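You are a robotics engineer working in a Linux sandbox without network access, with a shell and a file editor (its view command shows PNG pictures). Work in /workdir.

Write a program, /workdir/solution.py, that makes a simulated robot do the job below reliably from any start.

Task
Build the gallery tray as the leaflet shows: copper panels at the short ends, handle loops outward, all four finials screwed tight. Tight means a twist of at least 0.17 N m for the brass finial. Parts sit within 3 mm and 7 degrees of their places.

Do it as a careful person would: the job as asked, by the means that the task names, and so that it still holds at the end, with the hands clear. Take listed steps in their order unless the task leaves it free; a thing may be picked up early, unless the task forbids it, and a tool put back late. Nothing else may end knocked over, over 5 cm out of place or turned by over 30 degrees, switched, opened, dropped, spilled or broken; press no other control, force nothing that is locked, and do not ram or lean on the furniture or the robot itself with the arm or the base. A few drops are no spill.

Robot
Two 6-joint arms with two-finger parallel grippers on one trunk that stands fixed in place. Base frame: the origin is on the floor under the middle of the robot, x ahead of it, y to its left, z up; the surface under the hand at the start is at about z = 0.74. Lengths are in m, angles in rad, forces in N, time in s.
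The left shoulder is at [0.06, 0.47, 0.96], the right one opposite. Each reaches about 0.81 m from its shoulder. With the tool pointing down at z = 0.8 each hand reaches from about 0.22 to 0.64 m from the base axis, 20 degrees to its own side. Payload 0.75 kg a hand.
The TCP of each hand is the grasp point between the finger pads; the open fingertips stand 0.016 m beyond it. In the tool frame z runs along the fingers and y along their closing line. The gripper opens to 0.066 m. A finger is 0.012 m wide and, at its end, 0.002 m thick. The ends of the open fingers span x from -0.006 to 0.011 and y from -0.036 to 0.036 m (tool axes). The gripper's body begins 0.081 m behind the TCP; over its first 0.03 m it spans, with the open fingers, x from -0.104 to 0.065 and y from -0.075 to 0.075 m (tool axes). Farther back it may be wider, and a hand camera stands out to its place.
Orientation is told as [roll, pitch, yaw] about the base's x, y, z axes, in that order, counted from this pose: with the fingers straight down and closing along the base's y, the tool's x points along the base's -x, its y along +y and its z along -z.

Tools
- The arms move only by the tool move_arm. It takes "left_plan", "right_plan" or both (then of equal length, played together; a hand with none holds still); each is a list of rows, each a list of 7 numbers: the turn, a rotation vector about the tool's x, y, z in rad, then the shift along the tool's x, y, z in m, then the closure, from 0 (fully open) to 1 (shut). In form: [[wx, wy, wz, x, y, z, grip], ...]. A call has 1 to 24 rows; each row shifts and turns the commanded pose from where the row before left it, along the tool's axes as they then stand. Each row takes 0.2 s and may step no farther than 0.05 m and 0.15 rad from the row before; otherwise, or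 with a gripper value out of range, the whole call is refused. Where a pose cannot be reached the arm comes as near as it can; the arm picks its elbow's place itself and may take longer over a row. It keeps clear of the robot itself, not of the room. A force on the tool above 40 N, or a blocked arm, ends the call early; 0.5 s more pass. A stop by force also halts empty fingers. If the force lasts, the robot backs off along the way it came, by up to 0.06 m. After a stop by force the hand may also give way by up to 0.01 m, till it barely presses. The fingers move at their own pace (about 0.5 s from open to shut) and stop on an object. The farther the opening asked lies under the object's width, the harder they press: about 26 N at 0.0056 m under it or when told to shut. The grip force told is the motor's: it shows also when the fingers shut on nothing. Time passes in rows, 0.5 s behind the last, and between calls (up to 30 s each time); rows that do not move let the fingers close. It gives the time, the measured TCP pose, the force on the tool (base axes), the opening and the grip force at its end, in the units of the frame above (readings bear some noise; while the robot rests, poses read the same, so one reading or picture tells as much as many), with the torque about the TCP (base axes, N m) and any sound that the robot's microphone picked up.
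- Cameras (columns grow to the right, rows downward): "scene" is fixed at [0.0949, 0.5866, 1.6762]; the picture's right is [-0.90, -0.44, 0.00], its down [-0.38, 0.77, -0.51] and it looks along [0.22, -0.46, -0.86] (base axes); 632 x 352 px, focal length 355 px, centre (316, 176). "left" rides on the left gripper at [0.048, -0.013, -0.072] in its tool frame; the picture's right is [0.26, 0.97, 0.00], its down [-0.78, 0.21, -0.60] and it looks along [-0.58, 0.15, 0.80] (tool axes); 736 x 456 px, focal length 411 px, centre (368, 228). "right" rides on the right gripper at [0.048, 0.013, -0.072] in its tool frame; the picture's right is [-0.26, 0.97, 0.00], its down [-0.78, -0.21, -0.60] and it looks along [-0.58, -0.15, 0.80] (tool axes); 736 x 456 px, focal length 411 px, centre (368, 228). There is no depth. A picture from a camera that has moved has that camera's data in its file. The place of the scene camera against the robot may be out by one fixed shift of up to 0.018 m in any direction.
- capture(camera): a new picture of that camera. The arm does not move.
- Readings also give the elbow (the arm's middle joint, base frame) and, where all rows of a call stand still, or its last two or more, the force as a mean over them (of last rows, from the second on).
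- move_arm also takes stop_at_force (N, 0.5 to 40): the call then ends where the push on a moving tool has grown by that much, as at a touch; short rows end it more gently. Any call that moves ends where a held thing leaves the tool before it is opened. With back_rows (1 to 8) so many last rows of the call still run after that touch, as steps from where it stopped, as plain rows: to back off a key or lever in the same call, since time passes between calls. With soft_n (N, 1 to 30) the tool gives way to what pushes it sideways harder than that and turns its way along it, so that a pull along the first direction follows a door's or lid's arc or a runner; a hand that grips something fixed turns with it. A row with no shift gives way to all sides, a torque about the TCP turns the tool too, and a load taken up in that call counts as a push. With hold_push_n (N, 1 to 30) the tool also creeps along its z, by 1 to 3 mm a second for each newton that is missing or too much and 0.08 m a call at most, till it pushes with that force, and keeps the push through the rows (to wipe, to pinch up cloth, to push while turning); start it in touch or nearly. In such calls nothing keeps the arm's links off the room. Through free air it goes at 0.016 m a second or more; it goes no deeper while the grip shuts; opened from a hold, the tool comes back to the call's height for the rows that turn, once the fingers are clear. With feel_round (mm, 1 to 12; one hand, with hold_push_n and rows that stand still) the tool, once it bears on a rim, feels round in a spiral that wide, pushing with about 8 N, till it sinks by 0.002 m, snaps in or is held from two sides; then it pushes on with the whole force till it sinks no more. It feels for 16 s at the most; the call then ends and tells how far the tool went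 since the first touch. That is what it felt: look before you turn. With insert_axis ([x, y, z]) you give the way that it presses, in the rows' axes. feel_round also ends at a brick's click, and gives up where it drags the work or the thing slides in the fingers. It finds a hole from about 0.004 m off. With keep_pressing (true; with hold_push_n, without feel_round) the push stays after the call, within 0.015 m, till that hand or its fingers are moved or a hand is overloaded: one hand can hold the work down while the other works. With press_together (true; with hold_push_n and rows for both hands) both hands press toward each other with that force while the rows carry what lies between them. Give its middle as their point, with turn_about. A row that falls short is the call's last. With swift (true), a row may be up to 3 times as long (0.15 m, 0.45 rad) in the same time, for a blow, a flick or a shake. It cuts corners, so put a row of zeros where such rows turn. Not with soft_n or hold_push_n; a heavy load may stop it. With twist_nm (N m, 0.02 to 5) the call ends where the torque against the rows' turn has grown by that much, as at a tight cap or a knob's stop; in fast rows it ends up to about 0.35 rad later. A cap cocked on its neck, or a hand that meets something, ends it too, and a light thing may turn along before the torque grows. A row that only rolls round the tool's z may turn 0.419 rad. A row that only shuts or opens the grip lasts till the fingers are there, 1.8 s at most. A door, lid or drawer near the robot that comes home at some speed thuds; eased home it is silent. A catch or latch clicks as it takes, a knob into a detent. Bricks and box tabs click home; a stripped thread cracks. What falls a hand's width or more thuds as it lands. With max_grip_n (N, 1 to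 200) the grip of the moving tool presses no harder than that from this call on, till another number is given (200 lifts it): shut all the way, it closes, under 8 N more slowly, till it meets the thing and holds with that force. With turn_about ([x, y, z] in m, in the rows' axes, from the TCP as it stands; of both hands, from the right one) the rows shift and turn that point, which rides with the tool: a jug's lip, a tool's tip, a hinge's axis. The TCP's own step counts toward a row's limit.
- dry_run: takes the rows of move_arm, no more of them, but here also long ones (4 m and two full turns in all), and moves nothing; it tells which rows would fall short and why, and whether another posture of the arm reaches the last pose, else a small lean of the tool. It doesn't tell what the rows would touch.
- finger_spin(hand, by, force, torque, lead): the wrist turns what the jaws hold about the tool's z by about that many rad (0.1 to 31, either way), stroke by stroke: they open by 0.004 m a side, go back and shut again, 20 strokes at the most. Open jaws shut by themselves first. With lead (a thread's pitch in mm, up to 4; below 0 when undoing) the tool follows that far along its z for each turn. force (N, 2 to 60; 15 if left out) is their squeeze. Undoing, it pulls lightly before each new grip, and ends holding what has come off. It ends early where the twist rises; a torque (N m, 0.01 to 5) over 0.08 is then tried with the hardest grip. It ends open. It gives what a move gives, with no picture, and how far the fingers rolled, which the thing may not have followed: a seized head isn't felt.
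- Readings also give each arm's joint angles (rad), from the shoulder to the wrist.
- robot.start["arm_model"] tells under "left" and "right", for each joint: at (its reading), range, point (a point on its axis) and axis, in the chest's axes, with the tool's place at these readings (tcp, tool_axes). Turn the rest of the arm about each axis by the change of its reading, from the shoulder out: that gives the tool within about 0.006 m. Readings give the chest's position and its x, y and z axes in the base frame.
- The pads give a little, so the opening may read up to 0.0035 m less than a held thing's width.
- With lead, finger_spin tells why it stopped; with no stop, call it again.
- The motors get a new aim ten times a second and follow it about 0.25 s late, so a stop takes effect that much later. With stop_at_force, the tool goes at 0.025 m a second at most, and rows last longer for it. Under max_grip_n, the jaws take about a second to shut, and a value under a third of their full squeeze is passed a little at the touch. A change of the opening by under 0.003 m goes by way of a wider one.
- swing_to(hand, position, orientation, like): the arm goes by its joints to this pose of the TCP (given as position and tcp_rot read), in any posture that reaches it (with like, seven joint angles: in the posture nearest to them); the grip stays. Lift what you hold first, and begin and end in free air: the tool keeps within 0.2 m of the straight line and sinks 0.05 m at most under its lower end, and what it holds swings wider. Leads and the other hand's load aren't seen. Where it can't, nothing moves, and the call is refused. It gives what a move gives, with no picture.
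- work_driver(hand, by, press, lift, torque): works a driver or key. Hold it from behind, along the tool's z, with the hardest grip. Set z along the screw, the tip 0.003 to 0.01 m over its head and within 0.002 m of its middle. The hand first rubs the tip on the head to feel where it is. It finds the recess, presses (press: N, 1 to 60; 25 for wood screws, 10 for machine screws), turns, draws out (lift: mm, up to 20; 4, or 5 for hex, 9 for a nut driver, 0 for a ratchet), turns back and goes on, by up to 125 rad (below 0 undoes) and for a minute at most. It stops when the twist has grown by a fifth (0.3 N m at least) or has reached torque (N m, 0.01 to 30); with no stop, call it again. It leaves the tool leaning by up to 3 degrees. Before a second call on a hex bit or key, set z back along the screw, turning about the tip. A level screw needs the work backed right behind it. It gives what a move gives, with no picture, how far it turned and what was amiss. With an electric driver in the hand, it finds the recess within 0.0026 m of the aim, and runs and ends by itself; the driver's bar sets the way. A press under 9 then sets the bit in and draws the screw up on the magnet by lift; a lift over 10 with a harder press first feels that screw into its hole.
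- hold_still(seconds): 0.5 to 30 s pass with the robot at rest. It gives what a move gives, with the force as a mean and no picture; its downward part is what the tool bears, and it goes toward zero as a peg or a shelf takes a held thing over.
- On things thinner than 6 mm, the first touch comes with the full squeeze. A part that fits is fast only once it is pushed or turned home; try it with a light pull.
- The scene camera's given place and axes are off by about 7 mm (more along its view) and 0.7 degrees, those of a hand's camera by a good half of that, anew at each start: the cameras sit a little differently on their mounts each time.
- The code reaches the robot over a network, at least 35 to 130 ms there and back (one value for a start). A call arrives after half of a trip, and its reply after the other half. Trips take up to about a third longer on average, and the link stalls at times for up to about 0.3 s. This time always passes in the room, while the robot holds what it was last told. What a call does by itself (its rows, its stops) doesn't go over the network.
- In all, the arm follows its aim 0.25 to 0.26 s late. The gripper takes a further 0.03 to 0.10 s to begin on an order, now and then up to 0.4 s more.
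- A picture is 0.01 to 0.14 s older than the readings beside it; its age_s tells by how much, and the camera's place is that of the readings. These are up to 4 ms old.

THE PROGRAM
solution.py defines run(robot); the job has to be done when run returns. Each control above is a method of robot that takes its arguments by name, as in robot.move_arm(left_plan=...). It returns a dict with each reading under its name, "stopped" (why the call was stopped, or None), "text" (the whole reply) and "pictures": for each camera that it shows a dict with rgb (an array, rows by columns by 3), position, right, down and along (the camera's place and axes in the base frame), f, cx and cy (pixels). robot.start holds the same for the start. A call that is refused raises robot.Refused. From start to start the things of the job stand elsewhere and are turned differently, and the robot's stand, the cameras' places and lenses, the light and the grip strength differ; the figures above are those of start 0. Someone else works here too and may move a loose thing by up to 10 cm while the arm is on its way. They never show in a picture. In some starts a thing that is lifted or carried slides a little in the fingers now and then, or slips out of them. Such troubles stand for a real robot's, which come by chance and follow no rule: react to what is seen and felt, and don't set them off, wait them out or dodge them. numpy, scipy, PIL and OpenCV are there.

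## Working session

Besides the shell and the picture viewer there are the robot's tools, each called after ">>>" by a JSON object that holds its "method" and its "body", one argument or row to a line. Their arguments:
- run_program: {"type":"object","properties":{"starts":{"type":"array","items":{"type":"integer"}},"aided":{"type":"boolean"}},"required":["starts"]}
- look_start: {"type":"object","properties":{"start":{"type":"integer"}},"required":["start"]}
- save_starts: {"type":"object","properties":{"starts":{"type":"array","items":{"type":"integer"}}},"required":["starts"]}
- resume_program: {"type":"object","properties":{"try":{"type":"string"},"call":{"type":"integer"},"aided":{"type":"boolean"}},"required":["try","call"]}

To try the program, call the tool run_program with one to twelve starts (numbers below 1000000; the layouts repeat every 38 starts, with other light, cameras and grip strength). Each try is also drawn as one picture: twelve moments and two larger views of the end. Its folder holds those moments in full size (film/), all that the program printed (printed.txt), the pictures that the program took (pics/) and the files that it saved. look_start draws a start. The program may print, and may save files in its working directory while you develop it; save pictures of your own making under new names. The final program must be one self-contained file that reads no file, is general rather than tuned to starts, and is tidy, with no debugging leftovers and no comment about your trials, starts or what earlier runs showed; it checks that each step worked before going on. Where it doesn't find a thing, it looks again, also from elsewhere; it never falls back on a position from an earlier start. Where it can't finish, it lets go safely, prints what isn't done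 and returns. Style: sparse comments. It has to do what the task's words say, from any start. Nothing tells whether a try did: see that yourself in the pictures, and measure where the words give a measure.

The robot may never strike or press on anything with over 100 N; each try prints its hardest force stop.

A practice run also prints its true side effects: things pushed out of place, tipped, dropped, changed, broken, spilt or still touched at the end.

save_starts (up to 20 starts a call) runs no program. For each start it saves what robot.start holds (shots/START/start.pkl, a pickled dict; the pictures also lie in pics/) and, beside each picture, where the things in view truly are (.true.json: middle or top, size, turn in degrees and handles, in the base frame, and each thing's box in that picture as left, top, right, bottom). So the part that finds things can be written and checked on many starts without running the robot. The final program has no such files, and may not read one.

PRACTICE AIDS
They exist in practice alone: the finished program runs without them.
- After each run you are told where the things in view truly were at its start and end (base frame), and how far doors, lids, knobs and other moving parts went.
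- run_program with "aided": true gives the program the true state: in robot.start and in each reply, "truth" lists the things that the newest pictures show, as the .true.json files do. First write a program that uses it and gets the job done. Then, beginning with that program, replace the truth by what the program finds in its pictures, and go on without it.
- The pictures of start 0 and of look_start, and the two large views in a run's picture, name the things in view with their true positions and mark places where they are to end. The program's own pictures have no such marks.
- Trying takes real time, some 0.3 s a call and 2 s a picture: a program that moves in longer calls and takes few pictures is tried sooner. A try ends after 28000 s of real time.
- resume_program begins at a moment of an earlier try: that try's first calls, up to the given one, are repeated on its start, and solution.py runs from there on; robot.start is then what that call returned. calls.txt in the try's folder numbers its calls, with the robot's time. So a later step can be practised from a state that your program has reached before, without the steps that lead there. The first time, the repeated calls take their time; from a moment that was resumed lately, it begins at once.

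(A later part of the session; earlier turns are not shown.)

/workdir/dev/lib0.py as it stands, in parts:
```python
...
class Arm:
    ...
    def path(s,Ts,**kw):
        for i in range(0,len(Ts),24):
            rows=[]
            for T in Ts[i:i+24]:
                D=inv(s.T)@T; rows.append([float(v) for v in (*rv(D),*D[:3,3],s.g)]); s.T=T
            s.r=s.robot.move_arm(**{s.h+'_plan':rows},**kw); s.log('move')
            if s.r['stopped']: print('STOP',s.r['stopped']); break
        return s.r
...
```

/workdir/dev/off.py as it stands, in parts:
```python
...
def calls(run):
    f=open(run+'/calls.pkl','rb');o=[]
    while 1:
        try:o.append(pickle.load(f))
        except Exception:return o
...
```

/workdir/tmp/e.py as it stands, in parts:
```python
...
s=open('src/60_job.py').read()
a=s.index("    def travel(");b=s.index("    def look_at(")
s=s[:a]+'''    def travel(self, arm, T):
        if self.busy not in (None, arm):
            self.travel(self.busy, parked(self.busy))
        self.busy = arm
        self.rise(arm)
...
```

>>> {"method": "run_program", "body": {
  "starts": [304,305,306,309,311,314,315,318,320,325,327,335]
}}

```text
start 304: the program ran to its end; ended at 1628 s after 1082 calls; force stops 0; side effects: none; picture: runs/038_start304/film.png
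truly, at the start (base frame, m): oblong tray middle [0.436, 0.055, 0.777], turned 93.0 degrees; grooved post middle [0.286, 0.37, 0.76], turned -118.0 degrees; grooved post middle [0.399, 0.339, 0.76], turned -22.0 degrees; grooved post middle [0.605, 0.304, 0.76], turned -97.0 degrees; grooved post middle [0.28, 0.508, 0.76], turned 172.0 degrees; grooved post middle [0.549, 0.269, 0.76], turned 44.0 degrees; grooved post middle [0.356, 0.259, 0.76], turned 82.0 degrees; brass panel middle [0.501, 0.503, 0.772], turned -3.0 degrees; brass panel middle [0.497, 0.431, 0.772], turned -3.0 degrees; brass panel middle [0.495, 0.395, 0.772], turned -3.0 degrees; brass panel middle [0.491, 0.323, 0.772], turned -3.0 degrees; copper panel middle [0.499, 0.467, 0.772], turned -3.0 degrees; copper panel middle [0.493, 0.359, 0.772], turned -3.0 degrees; wooden rail middle [0.26, -0.014, 0.744], turned -90.0 degrees; wooden rail middle [0.581, 0.008, 0.744], turned -93.0 degrees; loop handle middle [0.373, -0.195, 0.752], turned 161.0 degrees
truly, at the end (base frame, m): oblong tray middle [0.379, 0.058, 0.777], turned 94.0 degrees; grooved post middle [0.308, 0.179, 0.77], turned -176.0 degrees; grooved post middle [0.45, -0.062, 0.77], turned -86.0 degrees; grooved post middle [0.441, 0.063, 0.77], turned 4.0 degrees; grooved post middle [0.317, 0.054, 0.77], turned 4.0 degrees; brass panel middle [0.313, 0.116, 0.77], turned -86.0 degrees; brass panel middle [0.446, 0.0, 0.77], turned 94.0 degrees; brass panel middle [0.437, 0.124, 0.77], turned -86.0 degrees; copper panel middle [0.388, -0.066, 0.77], turned 4.0 degrees; copper panel middle [0.371, 0.183, 0.77], turned 4.0 degrees; wooden rail middle [0.316, 0.054, 0.794], turned -86.0 degrees; wooden rail middle [0.442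, 0.063, 0.794], turned -86.0 degrees; loop handle middle [0.369, 0.203, 0.802], turned 94.0 degrees; loop handle middle [0.39, -0.085, 0.802], turned -86.0 degrees; brass finial middle [0.432, 0.187, 0.818], turned -79.0 degrees; brass finial middle [0.45, -0.062, 0.818], turned 172.0 degrees

start 305: the program ran to its end; ended at 1647 s after 1128 calls; force stops 0; side effects: none; picture: runs/038_start305/film.png
truly, at the start (base frame, m): oblong tray middle [0.454, -0.104, 0.777], turned -91.0 degrees; grooved post middle [0.448, 0.128, 0.76], turned -115.0 degrees; grooved post middle [0.691, 0.244, 0.76], turned 83.0 degrees; grooved post middle [0.301, 0.331, 0.76], turned 147.0 degrees; grooved post middle [0.446, 0.32, 0.76], turned -121.0 degrees; grooved post middle [0.446, 0.371, 0.76], turned -10.0 degrees; grooved post middle [0.348, 0.08, 0.76], turned 78.0 degrees; brass panel middle [0.535, 0.31, 0.772], turned 0.0 degrees; brass panel middle [0.535, 0.238, 0.772], turned 0.0 degrees; brass panel middle [0.535, 0.202, 0.772], turned 0.0 degrees; brass panel middle [0.535, 0.13, 0.772], turned 0.0 degrees; copper panel middle [0.535, 0.274, 0.772], turned 0.0 degrees; copper panel middle [0.535, 0.166, 0.772], turned 0.0 degrees; wooden rail middle [0.295, -0.076, 0.744], turned -91.0 degrees; wooden rail middle [0.605, -0.065, 0.744], turned -83.0 degrees; loop handle middle [0.414, -0.334, 0.752], turned 74.0 degrees
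truly, at the end (base frame, m): oblong tray middle [0.387, -0.214, 0.777], turned -94.0 degrees; grooved post middle [0.449, -0.218, 0.77], turned 176.0 degrees; grooved post middle [0.316, -0.335, 0.77], turned -4.0 degrees; grooved post middle [0.457, -0.093, 0.77], turned -4.0 degrees; grooved post middle [0.333, -0.085, 0.77], turned 176.0 degrees; grooved post middle [0.325, -0.21, 0.77], turned 86.0 degrees; grooved post middle [0.442, -0.343, 0.77], turned -4.0 degrees; brass panel middle [0.446, -0.28, 0.77], turned -93.0 degrees; brass panel middle [0.33, -0.147, 0.77], turned -94.0 degrees; brass panel middle [0.453, -0.155, 0.77], turned -93.0 degrees; brass panel middle [0.32, -0.272, 0.77], turned -94.0 degrees; copper panel middle [0.38, -0.338, 0.77], turned 176.0 degrees; copper panel middle [0.395, -0.089, 0.77], turned -4.0 degrees; wooden rail middle [0.325, -0.21, 0.794], turned -94.0 degrees; wooden rail middle [0.449, -0.218, 0.794], turned -94.0 degrees; loop handle middle [0.378, -0.36, 0.802], turned -94.0 degrees

start 306: the program ran to its end; ended at 1573 s after 1044 calls; force stops 0; side effects: none; picture: runs/038_start306/film.png
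truly, at the start (base frame, m): oblong tray middle [0.476, 0.031, 0.777], turned -96.0 degrees; grooved post middle [0.314, 0.216, 0.76], turned -100.0 degrees; grooved post middle [0.31, 0.395, 0.76], turned -85.0 degrees; grooved post middle [0.579, 0.228, 0.76], turned 6.0 degrees; grooved post middle [0.644, 0.34, 0.76], turned 167.0 degrees; grooved post middle [0.436, 0.434, 0.76], turned 151.0 degrees; brass panel middle [0.551, 0.464, 0.772], turned -11.0 degrees; brass panel middle [0.537, 0.393, 0.772], turned -11.0 degrees; brass panel middle [0.53, 0.358, 0.772], turned -11.0 degrees; brass panel middle [0.516, 0.287, 0.772], turned -11.0 degrees; copper panel middle [0.544, 0.429, 0.772], turned -11.0 degrees; copper panel middle [0.523, 0.323, 0.772], turned -11.0 degrees; wooden rail middle [0.326, -0.012, 0.744], turned -88.0 degrees; wooden rail middle [0.648, 0.054, 0.744], turned -88.0 degrees; loop handle middle [0.423, -0.224, 0.752], turned -94.0 degrees; loop handle middle [0.448, -0.39, 0.752], turned 55.0 degrees
truly, at the end (base frame, m): oblong tray middle [0.415, 0.045, 0.777], turned -94.0 degrees; grooved post middle [0.469, -0.084, 0.77], turned 86.0 degrees; grooved post middle [0.344, -0.076, 0.77], turned -4.0 degrees; grooved post middle [0.361, 0.174, 0.77], turned -94.0 degrees; grooved post middle [0.477, 0.04, 0.77], turned 176.0 degrees; grooved post middle [0.353, 0.049, 0.77], turned 176.0 degrees; brass panel middle [0.358, 0.111, 0.77], turned -94.0 degrees; brass panel middle [0.482, 0.102, 0.77], turned 86.0 degrees; brass panel middle [0.474, -0.022, 0.77], turned -94.0 degrees; brass panel middle [0.349, -0.014, 0.77], turned -94.0 degrees; copper panel middle [0.424, 0.169, 0.77], turned -4.0 degrees; copper panel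 middle [0.407, -0.08, 0.77], turned -4.0 degrees; wooden rail middle [0.352, 0.049, 0.794], turned -94.0 degrees; wooden rail middle [0.478, 0.04, 0.794], turned -94.0 degrees; loop handle middle [0.406, -0.099, 0.802], turned -94.0 degrees; loop handle middle [0.426, 0.189, 0.802], turned 86.0 degrees

start 309: the program ran to its end; ended at 1952 s after 1230 calls; force stops 0; side effects: none; picture: runs/038_start309/film.png
truly, at the start (base frame, m): oblong tray middle [0.483, 0.002, 0.777], turned 92.0 degrees; grooved post middle [0.448, 0.341, 0.76], turned 137.0 degrees; grooved post middle [0.387, 0.219, 0.76], turned 53.0 degrees; grooved post middle [0.33, 0.36, 0.76], turned 179.0 degrees; grooved post middle [0.426, 0.438, 0.76], turned 173.0 degrees; grooved post middle [0.346, 0.435, 0.76], turned -155.0 degrees; grooved post middle [0.674, 0.389, 0.76], turned -57.0 degrees; brass panel middle [0.54, 0.426, 0.772], turned 16.0 degrees; brass panel middle [0.56, 0.357, 0.772], turned 16.0 degrees; brass panel middle [0.57, 0.323, 0.772], turned 16.0 degrees; brass panel middle [0.59, 0.254, 0.772], turned 16.0 degrees; copper panel middle [0.55, 0.392, 0.772], turned 16.0 degrees; copper panel middle [0.58, 0.288, 0.772], turned 16.0 degrees; wooden rail middle [0.315, 0.021, 0.744], turned 99.0 degrees; wooden rail middle [0.611, 0.032, 0.744], turned -88.0 degrees; loop handle middle [0.46, -0.248, 0.752], turned -101.0 degrees
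truly, at the end (base frame, m): oblong tray middle [0.416, 0.014, 0.777], turned 95.0 degrees; grooved post middle [0.468, 0.144, 0.77], turned -175.0 degrees; grooved post middle [0.354, 0.009, 0.77], turned 5.0 degrees; grooved post middle [0.479, 0.019, 0.77], turned 95.0 degrees; grooved post middle [0.365, -0.116, 0.77], turned 5.0 degrees; grooved post middle [0.344, 0.133, 0.77], turned 95.0 degrees; brass panel middle [0.485, -0.044, 0.77], turned -85.0 degrees; brass panel middle [0.35, 0.071, 0.77], turned -85.0 degrees; brass panel middle [0.474, 0.081, 0.77], turned -85.0 degrees; brass panel middle [0.36, -0.054, 0.77], turned -85.0 degrees; copper panel middle [0.407, 0.138, 0.77], turned 5.0 degrees; copper panel middle [0.427, -0.111, 0.77], turned 5.0 degrees; wooden rail middle [0.354, 0.009, 0.794], turned 95.0 degrees; wooden rail middle [0.479, 0.02, 0.794], turned -85.0 degrees; loop handle middle [0.429, -0.13, 0.802], turned -85.0 degrees; loop handle middle [0.405, 0.158, 0.802], turned 95.0 degrees

start 311: the program ran to its end; ended at 1733 s after 1119 calls; force stops 0; side effects: none; picture: runs/038_start311/film.png
truly, at the start (base frame, m): oblong tray middle [0.47, 0.0, 0.777], turned -90.0 degrees; grooved post middle [0.517, 0.451, 0.76], turned -53.0 degrees; grooved post middle [0.601, 0.425, 0.76], turned -22.0 degrees; grooved post middle [0.403, 0.337, 0.76], turned -83.0 degrees; grooved post middle [0.415, 0.285, 0.76], turned 24.0 degrees; grooved post middle [0.414, 0.205, 0.76], turned 50.0 degrees; grooved post middle [0.396, 0.413, 0.76], turned -88.0 degrees; brass panel middle [0.63, 0.359, 0.772], turned -30.0 degrees; brass panel middle [0.593, 0.297, 0.772], turned -30.0 degrees; brass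 panel middle [0.575, 0.266, 0.772], turned -30.0 degrees; brass panel middle [0.539, 0.204, 0.772], turned -30.0 degrees; copper panel middle [0.612, 0.328, 0.772], turned -30.0 degrees; copper panel middle [0.557, 0.235, 0.772], turned -30.0 degrees; wooden rail middle [0.299, 0.025, 0.744], turned -93.0 degrees; wooden rail middle [0.611, -0.059, 0.744], turned -89.0 degrees; loop handle middle [0.375, -0.278, 0.752], turned 166.0 degrees
truly, at the end (base frame, m): oblong tray middle [0.436, -0.009, 0.777], turned -92.0 degrees; grooved post middle [0.373, -0.006, 0.77], turned 178.0 degrees; grooved post middle [0.502, 0.114, 0.77], turned -92.0 degrees; grooved post middle [0.498, -0.01, 0.77], turned -92.0 degrees; grooved post middle [0.377, 0.118, 0.77], turned 88.0 degrees; grooved post middle [0.37, -0.131, 0.77], turned -92.0 degrees; brass panel middle [0.501, 0.052, 0.77], turned -92.0 degrees; brass panel middle [0.372, -0.068, 0.77], turned -92.0 degrees; brass panel middle [0.497, -0.072, 0.77], turned -92.0 degrees; brass panel middle [0.376, 0.057, 0.77], turned -92.0 degrees; copper panel middle [0.433, -0.133, 0.77], turned -2.0 degrees; copper panel middle [0.44, 0.117, 0.77], turned -2.0 degrees; wooden rail middle [0.372, -0.007, 0.794], turned -92.0 degrees; wooden rail middle [0.498, -0.01, 0.794], turned -92.0 degrees; loop handle middle [0.441, 0.136, 0.802], turned 88.0 degrees; loop handle middle [0.432, -0.153, 0.802], turned -92.0 degrees

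start 314: the program ran to its end; ended at 1745 s after 1128 calls; force stops 0; side effects: none; picture: runs/038_start314/film.png
truly, at the start (base frame, m): oblong tray middle [0.449, -0.063, 0.777], turned -91.0 degrees; grooved post middle [0.468, 0.161, 0.76], turned 20.0 degrees; grooved post middle [0.422, 0.144, 0.76], turned 11.0 degrees; grooved post middle [0.37, 0.196, 0.76], turned -100.0 degrees; grooved post middle [0.307, 0.137, 0.76], turned -76.0 degrees; grooved post middle [0.34, 0.297, 0.76], turned -89.0 degrees; grooved post middle [0.682, 0.367, 0.76], turned 144.0 degrees; brass panel middle [0.516, 0.403, 0.772], turned 5.0 degrees; brass panel middle [0.522, 0.331, 0.772], turned 5.0 degrees; brass panel middle [0.525, 0.295, 0.772], turned 5.0 degrees; brass panel middle [0.53, 0.223, 0.772], turned 5.0 degrees; copper panel middle [0.519, 0.367, 0.772], turned 5.0 degrees; copper panel middle [0.528, 0.259, 0.772], turned 5.0 degrees; wooden rail middle [0.317, -0.071, 0.744], turned -89.0 degrees; wooden rail middle [0.597, 0.033, 0.744], turned -94.0 degrees; loop handle middle [0.374, -0.305, 0.752], turned 106.0 degrees
truly, at the end (base frame, m): oblong tray middle [0.386, -0.032, 0.777], turned -92.0 degrees; grooved post middle [0.324, -0.03, 0.77], turned -2.0 degrees; grooved post middle [0.328, 0.095, 0.77], turned -2.0 degrees; grooved post middle [0.319, -0.154, 0.77], turned 88.0 degrees; grooved post middle [0.449, -0.034, 0.77], turned 178.0 degrees; grooved post middle [0.454, 0.09, 0.77], turned 178.0 degrees; brass panel middle [0.452, 0.028, 0.77], turned 88.0 degrees; brass panel middle [0.447, -0.097, 0.77], turned -92.0 degrees; brass panel middle [0.327, 0.032, 0.77], turned -92.0 degrees; brass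 panel middle [0.322, -0.092, 0.77], turned -92.0 degrees; copper panel middle [0.392, 0.093, 0.77], turned -2.0 degrees; wooden rail middle [0.323, -0.029, 0.794], turned -92.0 degrees; wooden rail middle [0.449, -0.034, 0.794], turned -92.0 degrees; loop handle middle [0.381, -0.176, 0.802], turned -92.0 degrees; loop handle middle [0.392, 0.113, 0.802], turned 88.0 degrees; brass finial middle [0.329, 0.096, 0.818], turned -29.0 degrees

start 315: the program ran to its end; ended at 1833 s after 1156 calls; force stops 0; side effects: none; picture: runs/038_start315/film.png
truly, at the start (base frame, m): oblong tray middle [0.482, -0.032, 0.777], turned -89.0 degrees; grooved post middle [0.355, 0.188, 0.76], turned 152.0 degrees; grooved post middle [0.395, 0.468, 0.76], turned -148.0 degrees; grooved post middle [0.698, 0.324, 0.76], turned -79.0 degrees; grooved post middle [0.328, 0.272, 0.76], turned 83.0 degrees; grooved post middle [0.627, 0.152, 0.76], turned 21.0 degrees; grooved post middle [0.63, 0.207, 0.76], turned 114.0 degrees; brass panel middle [0.516, 0.431, 0.772], turned 11.0 degrees; brass panel middle [0.53, 0.36, 0.772], turned 11.0 degrees; brass panel middle [0.537, 0.325, 0.772], turned 11.0 degrees; brass panel middle [0.55, 0.254, 0.772], turned 11.0 degrees; copper panel middle [0.523, 0.396, 0.772], turned 11.0 degrees; copper panel middle [0.543, 0.29, 0.772], turned 11.0 degrees; wooden rail middle [0.31, -0.023, 0.744], turned -85.0 degrees; wooden rail middle [0.648, -0.067, 0.744], turned -104.0 degrees; loop handle middle [0.407, -0.27, 0.752], turned 85.0 degrees
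truly, at the end (base frame, m): oblong tray middle [0.413, -0.002, 0.777], turned -93.0 degrees; grooved post middle [0.476, -0.005, 0.77], turned -3.0 degrees; grooved post middle [0.356, 0.125, 0.77], turned 87.0 degrees; grooved post middle [0.345, -0.124, 0.77], turned 177.0 degrees; grooved post middle [0.47, -0.13, 0.77], turned -93.0 degrees; brass panel middle [0.473, -0.068, 0.77], turned -93.0 degrees; brass panel middle [0.354, 0.062, 0.77], turned -92.0 degrees; brass panel middle [0.479, 0.057, 0.77], turned -93.0 degrees; copper panel middle [0.408, -0.127, 0.77], turned -3.0 degrees; copper panel middle [0.42, 0.122, 0.77], turned -3.0 degrees; wooden rail middle [0.35, 0.001, 0.794], turned -93.0 degrees; wooden rail middle [0.476, -0.005, 0.794], turned -93.0 degrees; loop handle middle [0.42, 0.143, 0.802], turned 87.0 degrees; loop handle middle [0.407, -0.147, 0.802], turned -93.0 degrees; brass finial middle [0.357, 0.126, 0.818], turned -57.0 degrees; brass finial middle [0.344, -0.124, 0.818], turned -120.0 degrees

start 318: the program ran to its end; ended at 1545 s after 1000 calls; force stops 0; side effects: none; picture: runs/038_start318/film.png
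truly, at the start (base frame, m): oblong tray middle [0.378, -0.063, 0.777], turned -87.0 degrees; grooved post middle [0.529, 0.364, 0.76], turned -125.0 degrees; grooved post middle [0.24, 0.33, 0.76], turned -123.0 degrees; grooved post middle [0.34, 0.126, 0.76], turned -47.0 degrees; grooved post middle [0.63, 0.23, 0.76], turned -166.0 degrees; grooved post middle [0.21, 0.159, 0.76], turned -40.0 degrees; grooved post middle [0.246, 0.406, 0.76], turned 176.0 degrees; brass panel middle [0.413, 0.369, 0.772], turned -10.0 degrees; brass panel middle [0.4, 0.298, 0.772], turned -10.0 degrees; brass panel middle [0.393, 0.263, 0.772], turned -10.0 degrees; brass panel middle [0.38, 0.192, 0.772], turned -10.0 degrees; copper panel middle [0.406, 0.334, 0.772], turned -10.0 degrees; copper panel middle [0.387, 0.228, 0.772], turned -10.0 degrees; wooden rail middle [0.226, -0.045, 0.744], turned -102.0 degrees; wooden rail middle [0.532, 0.044, 0.744], turned 90.0 degrees; loop handle middle [0.286, -0.286, 0.752], turned 89.0 degrees
truly, at the end (base frame, m): oblong tray middle [0.362, -0.066, 0.777], turned -85.0 degrees; grooved post middle [0.3, -0.072, 0.77], turned -175.0 degrees; grooved post middle [0.414, 0.063, 0.77], turned -175.0 degrees; grooved post middle [0.435, -0.186, 0.77], turned 5.0 degrees; grooved post middle [0.425, -0.062, 0.77], turned 5.0 degrees; grooved post middle [0.29, 0.053, 0.77], turned 95.0 degrees; brass panel middle [0.304, -0.134, 0.77], turned 94.0 degrees; brass panel middle [0.295, -0.009, 0.77], turned -85.0 degrees; brass panel middle [0.42, 0.002, 0.77], turned -85.0 degrees; brass panel middle [0.429, -0.123, 0.77], turned -85.0 degrees; copper panel middle [0.372, -0.192, 0.77], turned -175.0 degrees; copper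 panel middle [0.352, 0.058, 0.77], turned 4.0 degrees; wooden rail middle [0.3, -0.071, 0.794], turned -86.0 degrees; wooden rail middle [0.425, -0.061, 0.794], turned 95.0 degrees; loop handle middle [0.351, 0.078, 0.802], turned 95.0 degrees; brass finial middle [0.415, 0.063, 0.818], turned 159.0 degrees

start 320: the program ran to its end; ended at 1672 s after 1074 calls; force stops 0; side effects: none; picture: runs/038_start320/film.png
truly, at the start (base frame, m): oblong tray middle [0.4, -0.066, 0.777], turned -89.0 degrees; grooved post middle [0.372, 0.147, 0.76], turned 100.0 degrees; grooved post middle [0.566, 0.382, 0.76], turned 90.0 degrees; grooved post middle [0.305, 0.334, 0.76], turned -117.0 degrees; grooved post middle [0.247, 0.315, 0.76], turned -157.0 degrees; grooved post middle [0.279, 0.202, 0.76], turned 146.0 degrees; grooved post middle [0.325, 0.128, 0.76], turned 130.0 degrees; brass panel middle [0.419, 0.381, 0.772], turned -13.0 degrees; brass panel middle [0.403, 0.311, 0.772], turned -13.0 degrees; brass panel middle [0.395, 0.275, 0.772], turned -13.0 degrees; brass panel middle [0.38, 0.205, 0.772], turned -13.0 degrees; copper panel middle [0.411, 0.346, 0.772], turned -13.0 degrees; copper panel middle [0.388, 0.24, 0.772], turned -13.0 degrees; wooden rail middle [0.224, -0.018, 0.744], turned -89.0 degrees; wooden rail middle [0.562, 0.141, 0.744], turned 88.0 degrees; loop handle middle [0.302, -0.296, 0.752], turned 92.0 degrees
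truly, at the end (base frame, m): oblong tray middle [0.374, -0.075, 0.777], turned -93.0 degrees; grooved post middle [0.443, 0.047, 0.77], turned 87.0 degrees; grooved post middle [0.312, -0.071, 0.77], turned 87.0 degrees; grooved post middle [0.318, 0.053, 0.77], turned 177.0 degrees; grooved post middle [0.436, -0.078, 0.77], turned -2.0 degrees; grooved post middle [0.305, -0.197, 0.77], turned 87.0 degrees; grooved post middle [0.43, -0.203, 0.77], turned -2.0 degrees; brass panel middle [0.44, -0.015, 0.77], turned 87.0 degrees; brass panel middle [0.309, -0.134, 0.77], turned 87.0 degrees; brass panel middle [0.433, -0.139, 0.77], turned 87.0 degrees; copper panel middle [0.368, -0.2, 0.77], turned 177.0 degrees; copper panel middle [0.381, 0.051, 0.77], turned -3.0 degrees; wooden rail middle [0.436, -0.079, 0.794], turned -93.0 degrees; wooden rail middle [0.311, -0.072, 0.794], turned 87.0 degrees; loop handle middle [0.367, -0.218, 0.802], turned -93.0 degrees; loop handle middle [0.382, 0.069, 0.802], turned 87.0 degrees

start 325: the program ran to its end; ended at 1664 s after 1062 calls; force stops 0; side effects: none; picture: runs/038_start325/film.png
truly, at the start (base frame, m): oblong tray middle [0.444, 0.017, 0.777], turned -87.0 degrees; grooved post middle [0.269, 0.175, 0.76], turned 87.0 degrees; grooved post middle [0.367, 0.528, 0.76], turned -64.0 degrees; grooved post middle [0.343, 0.211, 0.76], turned -164.0 degrees; grooved post middle [0.665, 0.237, 0.76], turned -142.0 degrees; grooved post middle [0.483, 0.464, 0.76], turned -2.0 degrees; grooved post middle [0.614, 0.384, 0.76], turned -178.0 degrees; brass panel middle [0.485, 0.39, 0.772], turned 2.0 degrees; brass panel middle [0.487, 0.318, 0.772], turned 2.0 degrees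; brass panel middle [0.488, 0.282, 0.772], turned 2.0 degrees; brass panel middle [0.49, 0.21, 0.772], turned 2.0 degrees; copper panel middle [0.486, 0.354, 0.772], turned 2.0 degrees; copper panel middle [0.489, 0.246, 0.772], turned 2.0 degrees; wooden rail middle [0.3, 0.005, 0.744], turned -84.0 degrees; wooden rail middle [0.599, -0.181, 0.744], turned -92.0 degrees; loop handle middle [0.317, -0.25, 0.752], turned -109.0 degrees
truly, at the end (base frame, m): oblong tray middle [0.424, -0.004, 0.777], turned -85.0 degrees; grooved post middle [0.497, -0.124, 0.77], turned 95.0 degrees; grooved post middle [0.487, 0.001, 0.77], turned 5.0 degrees; grooved post middle [0.372, -0.134, 0.77], turned -175.0 degrees; grooved post middle [0.352, 0.116, 0.77], turned -85.0 degrees; grooved post middle [0.362, -0.009, 0.77], turned 95.0 degrees; brass panel middle [0.357, 0.054, 0.77], turned -85.0 degrees; brass panel middle [0.482, 0.064, 0.77], turned -85.0 degrees; brass panel middle [0.367, -0.071, 0.77], turned -86.0 degrees; brass panel middle [0.492, -0.06, 0.77], turned 95.0 degrees; copper panel middle [0.435, -0.128, 0.77], turned 5.0 degrees; copper panel middle [0.415, 0.121, 0.77], turned 5.0 degrees; wooden rail middle [0.361, -0.009, 0.794], turned -85.0 degrees; wooden rail middle [0.487, 0.001, 0.794], turned -85.0 degrees; loop handle middle [0.436, -0.148, 0.802], turned -85.0 degrees; loop handle middle [0.413, 0.139, 0.802], turned 95.0 degrees

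start 327: the program ran to its end; ended at 1710 s after 1135 calls; force stops 0; side effects: none; picture: runs/038_start327/film.png
truly, at the start (base frame, m): oblong tray middle [0.438, -0.064, 0.777], turned -98.0 degrees; grooved post middle [0.376, 0.347, 0.76], turned -163.0 degrees; grooved post middle [0.405, 0.272, 0.76], turned -142.0 degrees; grooved post middle [0.262, 0.412, 0.76], turned 161.0 degrees; grooved post middle [0.602, 0.157, 0.76], turned -48.0 degrees; grooved post middle [0.357, 0.22, 0.76], turned -116.0 degrees; grooved post middle [0.365, 0.132, 0.76], turned -133.0 degrees; brass panel middle [0.499, 0.383, 0.772], turned 10.0 degrees; brass panel middle [0.511, 0.312, 0.772], turned 10.0 degrees; brass panel middle [0.518, 0.277, 0.772], turned 10.0 degrees; brass panel middle [0.53, 0.206, 0.772], turned 10.0 degrees; copper panel middle [0.505, 0.347, 0.772], turned 10.0 degrees; copper panel middle [0.524, 0.241, 0.772], turned 10.0 degrees; wooden rail middle [0.254, -0.078, 0.744], turned -89.0 degrees; wooden rail middle [0.61, -0.104, 0.744], turned 98.0 degrees; loop handle middle [0.328, -0.298, 0.752], turned -111.0 degrees
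truly, at the end (base frame, m): oblong tray middle [0.341, -0.053, 0.777], turned -102.0 degrees; grooved post middle [0.254, -0.162, 0.77], turned -12.0 degrees; grooved post middle [0.306, 0.083, 0.77], turned 168.0 degrees; grooved post middle [0.28, -0.04, 0.77], turned -102.0 degrees; grooved post middle [0.428, 0.056, 0.77], turned 78.0 degrees; grooved post middle [0.402, -0.066, 0.77], turned 168.0 degrees; brass panel middle [0.39, -0.126, 0.77], turned -102.0 degrees; brass panel middle [0.294, 0.022, 0.77], turned -102.0 degrees; brass panel middle [0.268, -0.1, 0.77], turned -102.0 degrees; brass panel middle [0.416, -0.005, 0.77], turned -102.0 degrees; copper panel middle [0.316, -0.175, 0.77], turned 168.0 degrees; copper panel middle [0.368, 0.069, 0.77], turned -13.0 degrees; wooden rail middle [0.403, -0.066, 0.794], turned -102.0 degrees; wooden rail middle [0.279, -0.04, 0.794], turned 78.0 degrees; loop handle middle [0.312, -0.194, 0.802], turned -102.0 degrees; loop handle middle [0.372, 0.088, 0.802], turned 78.0 degrees

start 335: the program ran to its end; ended at 1575 s after 1020 calls; force stops 0; side effects: none; picture: runs/038_start335/film.png
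truly, at the start (base frame, m): oblong tray middle [0.37, 0.116, 0.777], turned -86.0 degrees; grooved post middle [0.325, 0.329, 0.76], turned 23.0 degrees; grooved post middle [0.335, 0.398, 0.76], turned 158.0 degrees; grooved post middle [0.541, 0.386, 0.76], turned -5.0 degrees; grooved post middle [0.259, 0.462, 0.76], turned 128.0 degrees; grooved post middle [0.294, 0.573, 0.76], turned -108.0 degrees; grooved post middle [0.235, 0.396, 0.76], turned -148.0 degrees; brass panel middle [0.451, 0.513, 0.772], turned -3.0 degrees; brass panel middle [0.448, 0.441, 0.772], turned -3.0 degrees; brass panel middle [0.446, 0.405, 0.772], turned -3.0 degrees; brass panel middle [0.443, 0.333, 0.772], turned -3.0 degrees; copper panel middle [0.45, 0.477, 0.772], turned -3.0 degrees; copper panel middle [0.445, 0.369, 0.772], turned -3.0 degrees; wooden rail middle [0.213, 0.12, 0.744], turned -97.0 degrees; wooden rail middle [0.539, 0.146, 0.744], turned -107.0 degrees; loop handle middle [0.292, -0.112, 0.752], turned 70.0 degrees
truly, at the end (base frame, m): oblong tray middle [0.364, 0.057, 0.777], turned -88.0 degrees; grooved post middle [0.307, -0.07, 0.77], turned -87.0 degrees; grooved post middle [0.421, 0.184, 0.77], turned -178.0 degrees; grooved post middle [0.426, 0.06, 0.77], turned 2.0 degrees; grooved post middle [0.302, 0.055, 0.77], turned 2.0 degrees; grooved post middle [0.297, 0.179, 0.77], turned -178.0 degrees; brass panel middle [0.3, 0.118, 0.77], turned -88.0 degrees; brass panel middle [0.304, -0.007, 0.77], turned -88.0 degrees; brass panel middle [0.423, 0.123, 0.77], turned -88.0 degrees; brass panel middle [0.43, -0.002, 0.77], turned -87.0 degrees; copper panel middle [0.359, 0.183, 0.77], turned 2.0 degrees; copper panel middle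 [0.37, -0.067, 0.77], turned 2.0 degrees; wooden rail middle [0.427, 0.06, 0.794], turned -88.0 degrees; wooden rail middle [0.302, 0.055, 0.794], turned 92.0 degrees; loop handle middle [0.358, 0.202, 0.802], turned 92.0 degrees; loop handle middle [0.37, -0.088, 0.802], turned -88.0 degrees
```

```bash
cd /workdir && for d in runs/038_start*; do echo "$d: $(wc -c < $d/printed.txt) $(head -c 300 $d/printed.txt)"; done; cat tmp/ends.py; ls runs/038_start304 runs/038_start304/film; tail -n 22 runs/038_start304/calls.txt | cut -c1-260; python3 tmp/ends.py 038
```

```text
runs/038_start304: 0 
runs/038_start305: 0 
runs/038_start306: 0 
runs/038_start309: 0 
runs/038_start311: 0 
runs/038_start314: 0 
runs/038_start315: 0 
runs/038_start318: 0 
runs/038_start320: 0 
runs/038_start325: 0 
runs/038_start327: 0 
runs/038_start335: 0 
import sys,glob,json,cv2,os,numpy as np
ims=[]
for run in sorted(glob.glob('runs/%s*'%sys.argv[1])):
    im=cv2.imread(sorted(glob.glob(run+'/film/*.png'))[-1]);s=im.shape[1]/640
    l=np.log(im.astype(np.float32)+6);m=((l[...,0]-l[...,1]<-.7)&(l[...,2]>l[...,1])&(im[...,2]>120));v,u=np.nonzero(m);c=(float(np.percentile(u,[3,97]).mean()),float(np.percentile(v,[3,97]).mean()))
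    im=cv2.resize(cv2.getRectSubPix(im,(int(130*s),int(120*s)),c),(312,288),interpolation=cv2.INTER_CUBIC);cv2.putText(im,run.split('start')[1],(3,15),0,.5,(0,0,255),1);ims.append(im)
ims+=[ims[0]*0]*(-len(ims)%4)
cv2.imwrite('tmp/a.png',np.vstack([np.hstack(ims[i:i+4]) for i in range(0,len(ims),4)]))
runs/038_start304:
calls.txt
film
film.png
pics
printed.txt
solution.py

runs/038_start304/film:
00_0s.png
01_48s.png
02_88s.png
03_146s.png
04_270s.png
05_378s.png
06_586s.png
07_767s.png
08_947s.png
09_1168s.png
10_1368s.png
11_1628s.png
1061 1605.7 s move_arm
1062 1606.7 s move_arm
1063 1607.5 s move_arm
1064 1608.3 s swing_to
1065 1609.3 s move_arm
1066 1609.8 s capture
1067 1610.7 s move_arm
1068 1611.5 s move_arm
1069 1612.7 s move_arm
1070 1613.7 s move_arm
1071 1614.7 s move_arm
1072 1615.7 s move_arm
1073 1616.7 s move_arm
1074 1617.7 s move_arm
1075 1619.8 s move_arm
1076 1620.6 s move_arm
1077 1622.0 s move_arm
1078 1623.2 s move_arm
1079 1623.7 s capture
1080 1626.5 s move_arm
1081 1627.3 s move_arm
1082 1628.2 s move_arm
```

View /workdir/tmp/a.png

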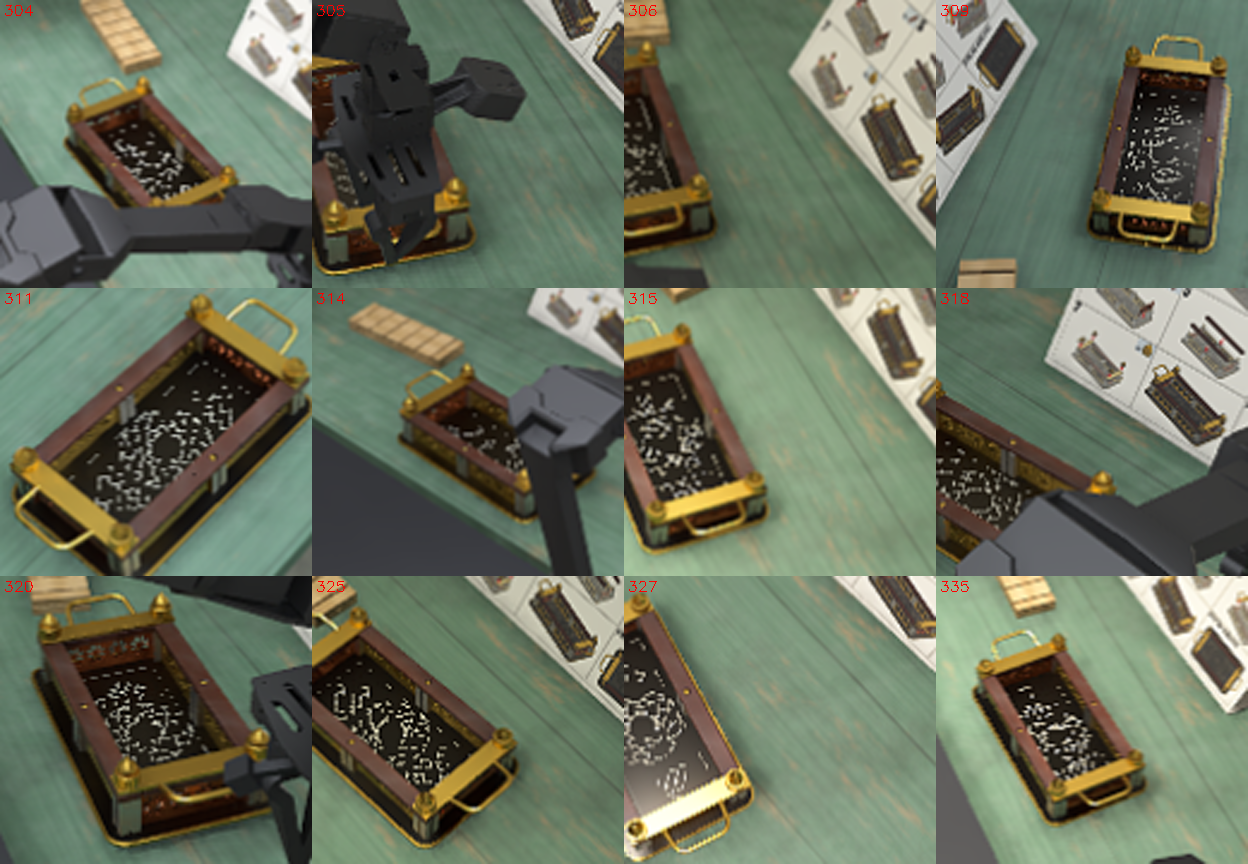

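```bash
cd /workdir && cat > tmp/ends2.py <<'EOF'
import sys,glob,cv2,os,numpy as np
ims=[]
for run in sorted(glob.glob('runs/%s*'%sys.argv[1])):
    for h in 'left','right':
        f=max(glob.glob(run+'/pics/*_%s.png'%h),key=lambda g:int(os.path.basename(g).split('_')[0]))
        im=cv2.resize(cv2.imread(f),(368,228),interpolation=cv2.INTER_AREA);cv2.putText(im,run.split('start')[1]+h[0],(3,15),0,.5,(0,0,255),1);ims.append(im)
cv2.imwrite('tmp/a.png',np.vstack([np.hstack(ims[i:i+4]) for i in range(0,len(ims),4)]))
EOF
python3 tmp/ends2.py 038; python3 -c "
import cv2;print(cv2.imread('runs/038_start305/film.png').shape)"
```

```text
(1000, 1280, 3)
```

View /workdir/tmp/a.png

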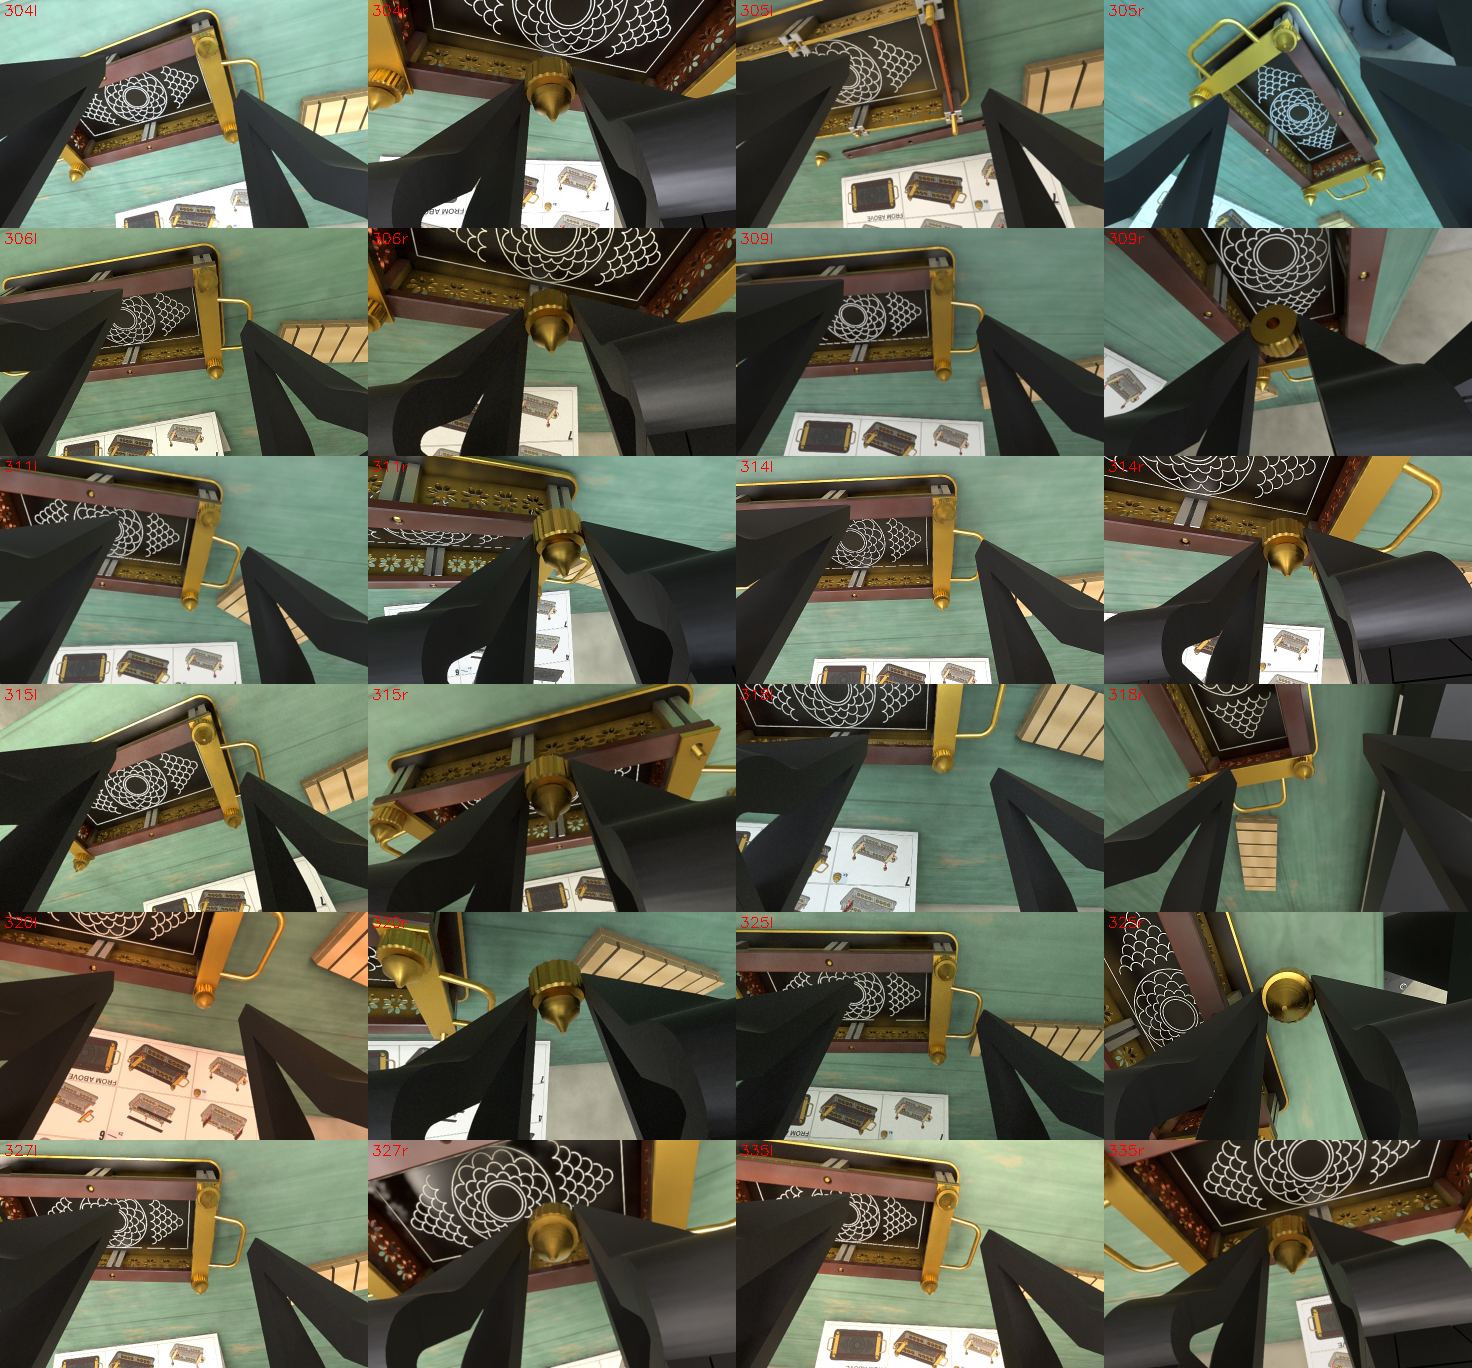

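```bash
cd /workdir && cat > tmp/inc.py <<'EOF'
import sys,glob,cv2,os,numpy as np
for run in sorted(glob.glob('runs/038*')):
    L=[l.split() for l in open(run+'/calls.txt') if l[0].isdigit()]
    C=[int(l[0]) for l in L if l[-1]=='capture']
    groups=[[0]]
    for i in range(1,len(C)):
        swing=any(l[-1]=='swing_to' for l in L[C[i-1]:C[i]])
        if C[i]-C[i-1]<=4 and not swing: groups[-1].append(i)
        else: groups.append([i])
    print(run[-3:],len(C),[(C[g[0]],g[0],len(g)) for g in groups if len(g)>=4 and C[g[0]]>100])
ims=[]
for run in sorted(glob.glob('runs/038*')):
    im=cv2.imread(run+'/film.png')[-440:]
    im=cv2.resize(im,None,fx=.6,fy=.6,interpolation=cv2.INTER_AREA);cv2.putText(im,run.split('start')[1],(3,35),0,.6,(0,0,255),2);ims.append(im)
cv2.imwrite('tmp/a.png',np.vstack([np.hstack(ims[i:i+2]) for i in range(0,len(ims),2)]))
EOF
python3 tmp/inc.py; ls runs/038_start309/pics | head -8
```

```text
304 214 [(289, 83, 4), (315, 89, 4), (341, 95, 4), (367, 101, 4), (409, 109, 4), (434, 114, 4), (462, 120, 4)]
305 221 [(304, 84, 4), (329, 89, 4), (356, 95, 4), (381, 100, 4), (408, 106, 4), (433, 111, 4), (460, 117, 4), (486, 123, 4), (512, 128, 4), (540, 134, 4)]
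306 214 [(292, 84, 4), (317, 89, 4), (344, 95, 4), (370, 101, 4), (396, 107, 4), (422, 113, 4), (447, 118, 4), (475, 124, 4)]
309 250 [(313, 89, 4), (338, 94, 4), (365, 100, 4), (391, 106, 4), (417, 112, 4), (443, 118, 4), (468, 123, 4), (495, 129, 4), (514, 133, 6), (955, 202, 5), (995, 211, 5)]
311 231 [(310, 87, 4), (335, 92, 4), (369, 99, 4), (395, 105, 4), (421, 111, 4), (462, 119, 4), (487, 124, 4), (515, 130, 4), (620, 151, 8)]
314 226 [(273, 80, 5), (333, 93, 4), (358, 98, 4), (385, 104, 4), (417, 111, 4), (443, 117, 4), (490, 125, 4), (522, 131, 4), (550, 137, 4)]
315 233 [(329, 91, 4), (354, 96, 4), (381, 102, 4), (407, 108, 4), (433, 114, 4), (459, 120, 4), (484, 125, 4), (511, 131, 4), (563, 142, 8)]
318 209 [(293, 86, 4), (318, 91, 4), (345, 97, 4), (371, 103, 4), (397, 109, 4), (423, 115, 4), (449, 120, 4), (476, 126, 4)]
320 220 [(294, 86, 4), (328, 93, 5), (344, 98, 4), (369, 103, 4), (396, 109, 4), (422, 115, 4), (461, 123, 4), (494, 129, 4), (522, 135, 4)]
325 215 [(271, 79, 5), (318, 89, 4), (345, 95, 4), (371, 101, 4), (397, 107, 4), (423, 113, 4), (448, 118, 4), (476, 124, 4)]
327 232 [(281, 81, 5), (336, 89, 5), (395, 102, 4), (420, 107, 4), (447, 113, 4), (473, 119, 4), (499, 125, 4), (525, 131, 4), (552, 136, 4), (579, 142, 4)]
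335 216 [(280, 85, 4), (306, 91, 4), (332, 97, 4), (358, 103, 4), (384, 109, 4), (410, 115, 4), (533, 140, 8)]
000_left.json
000_left.png
000_right.json
000_right.png
000_scene.json
000_scene.png
005_left.json
005_left.png
```

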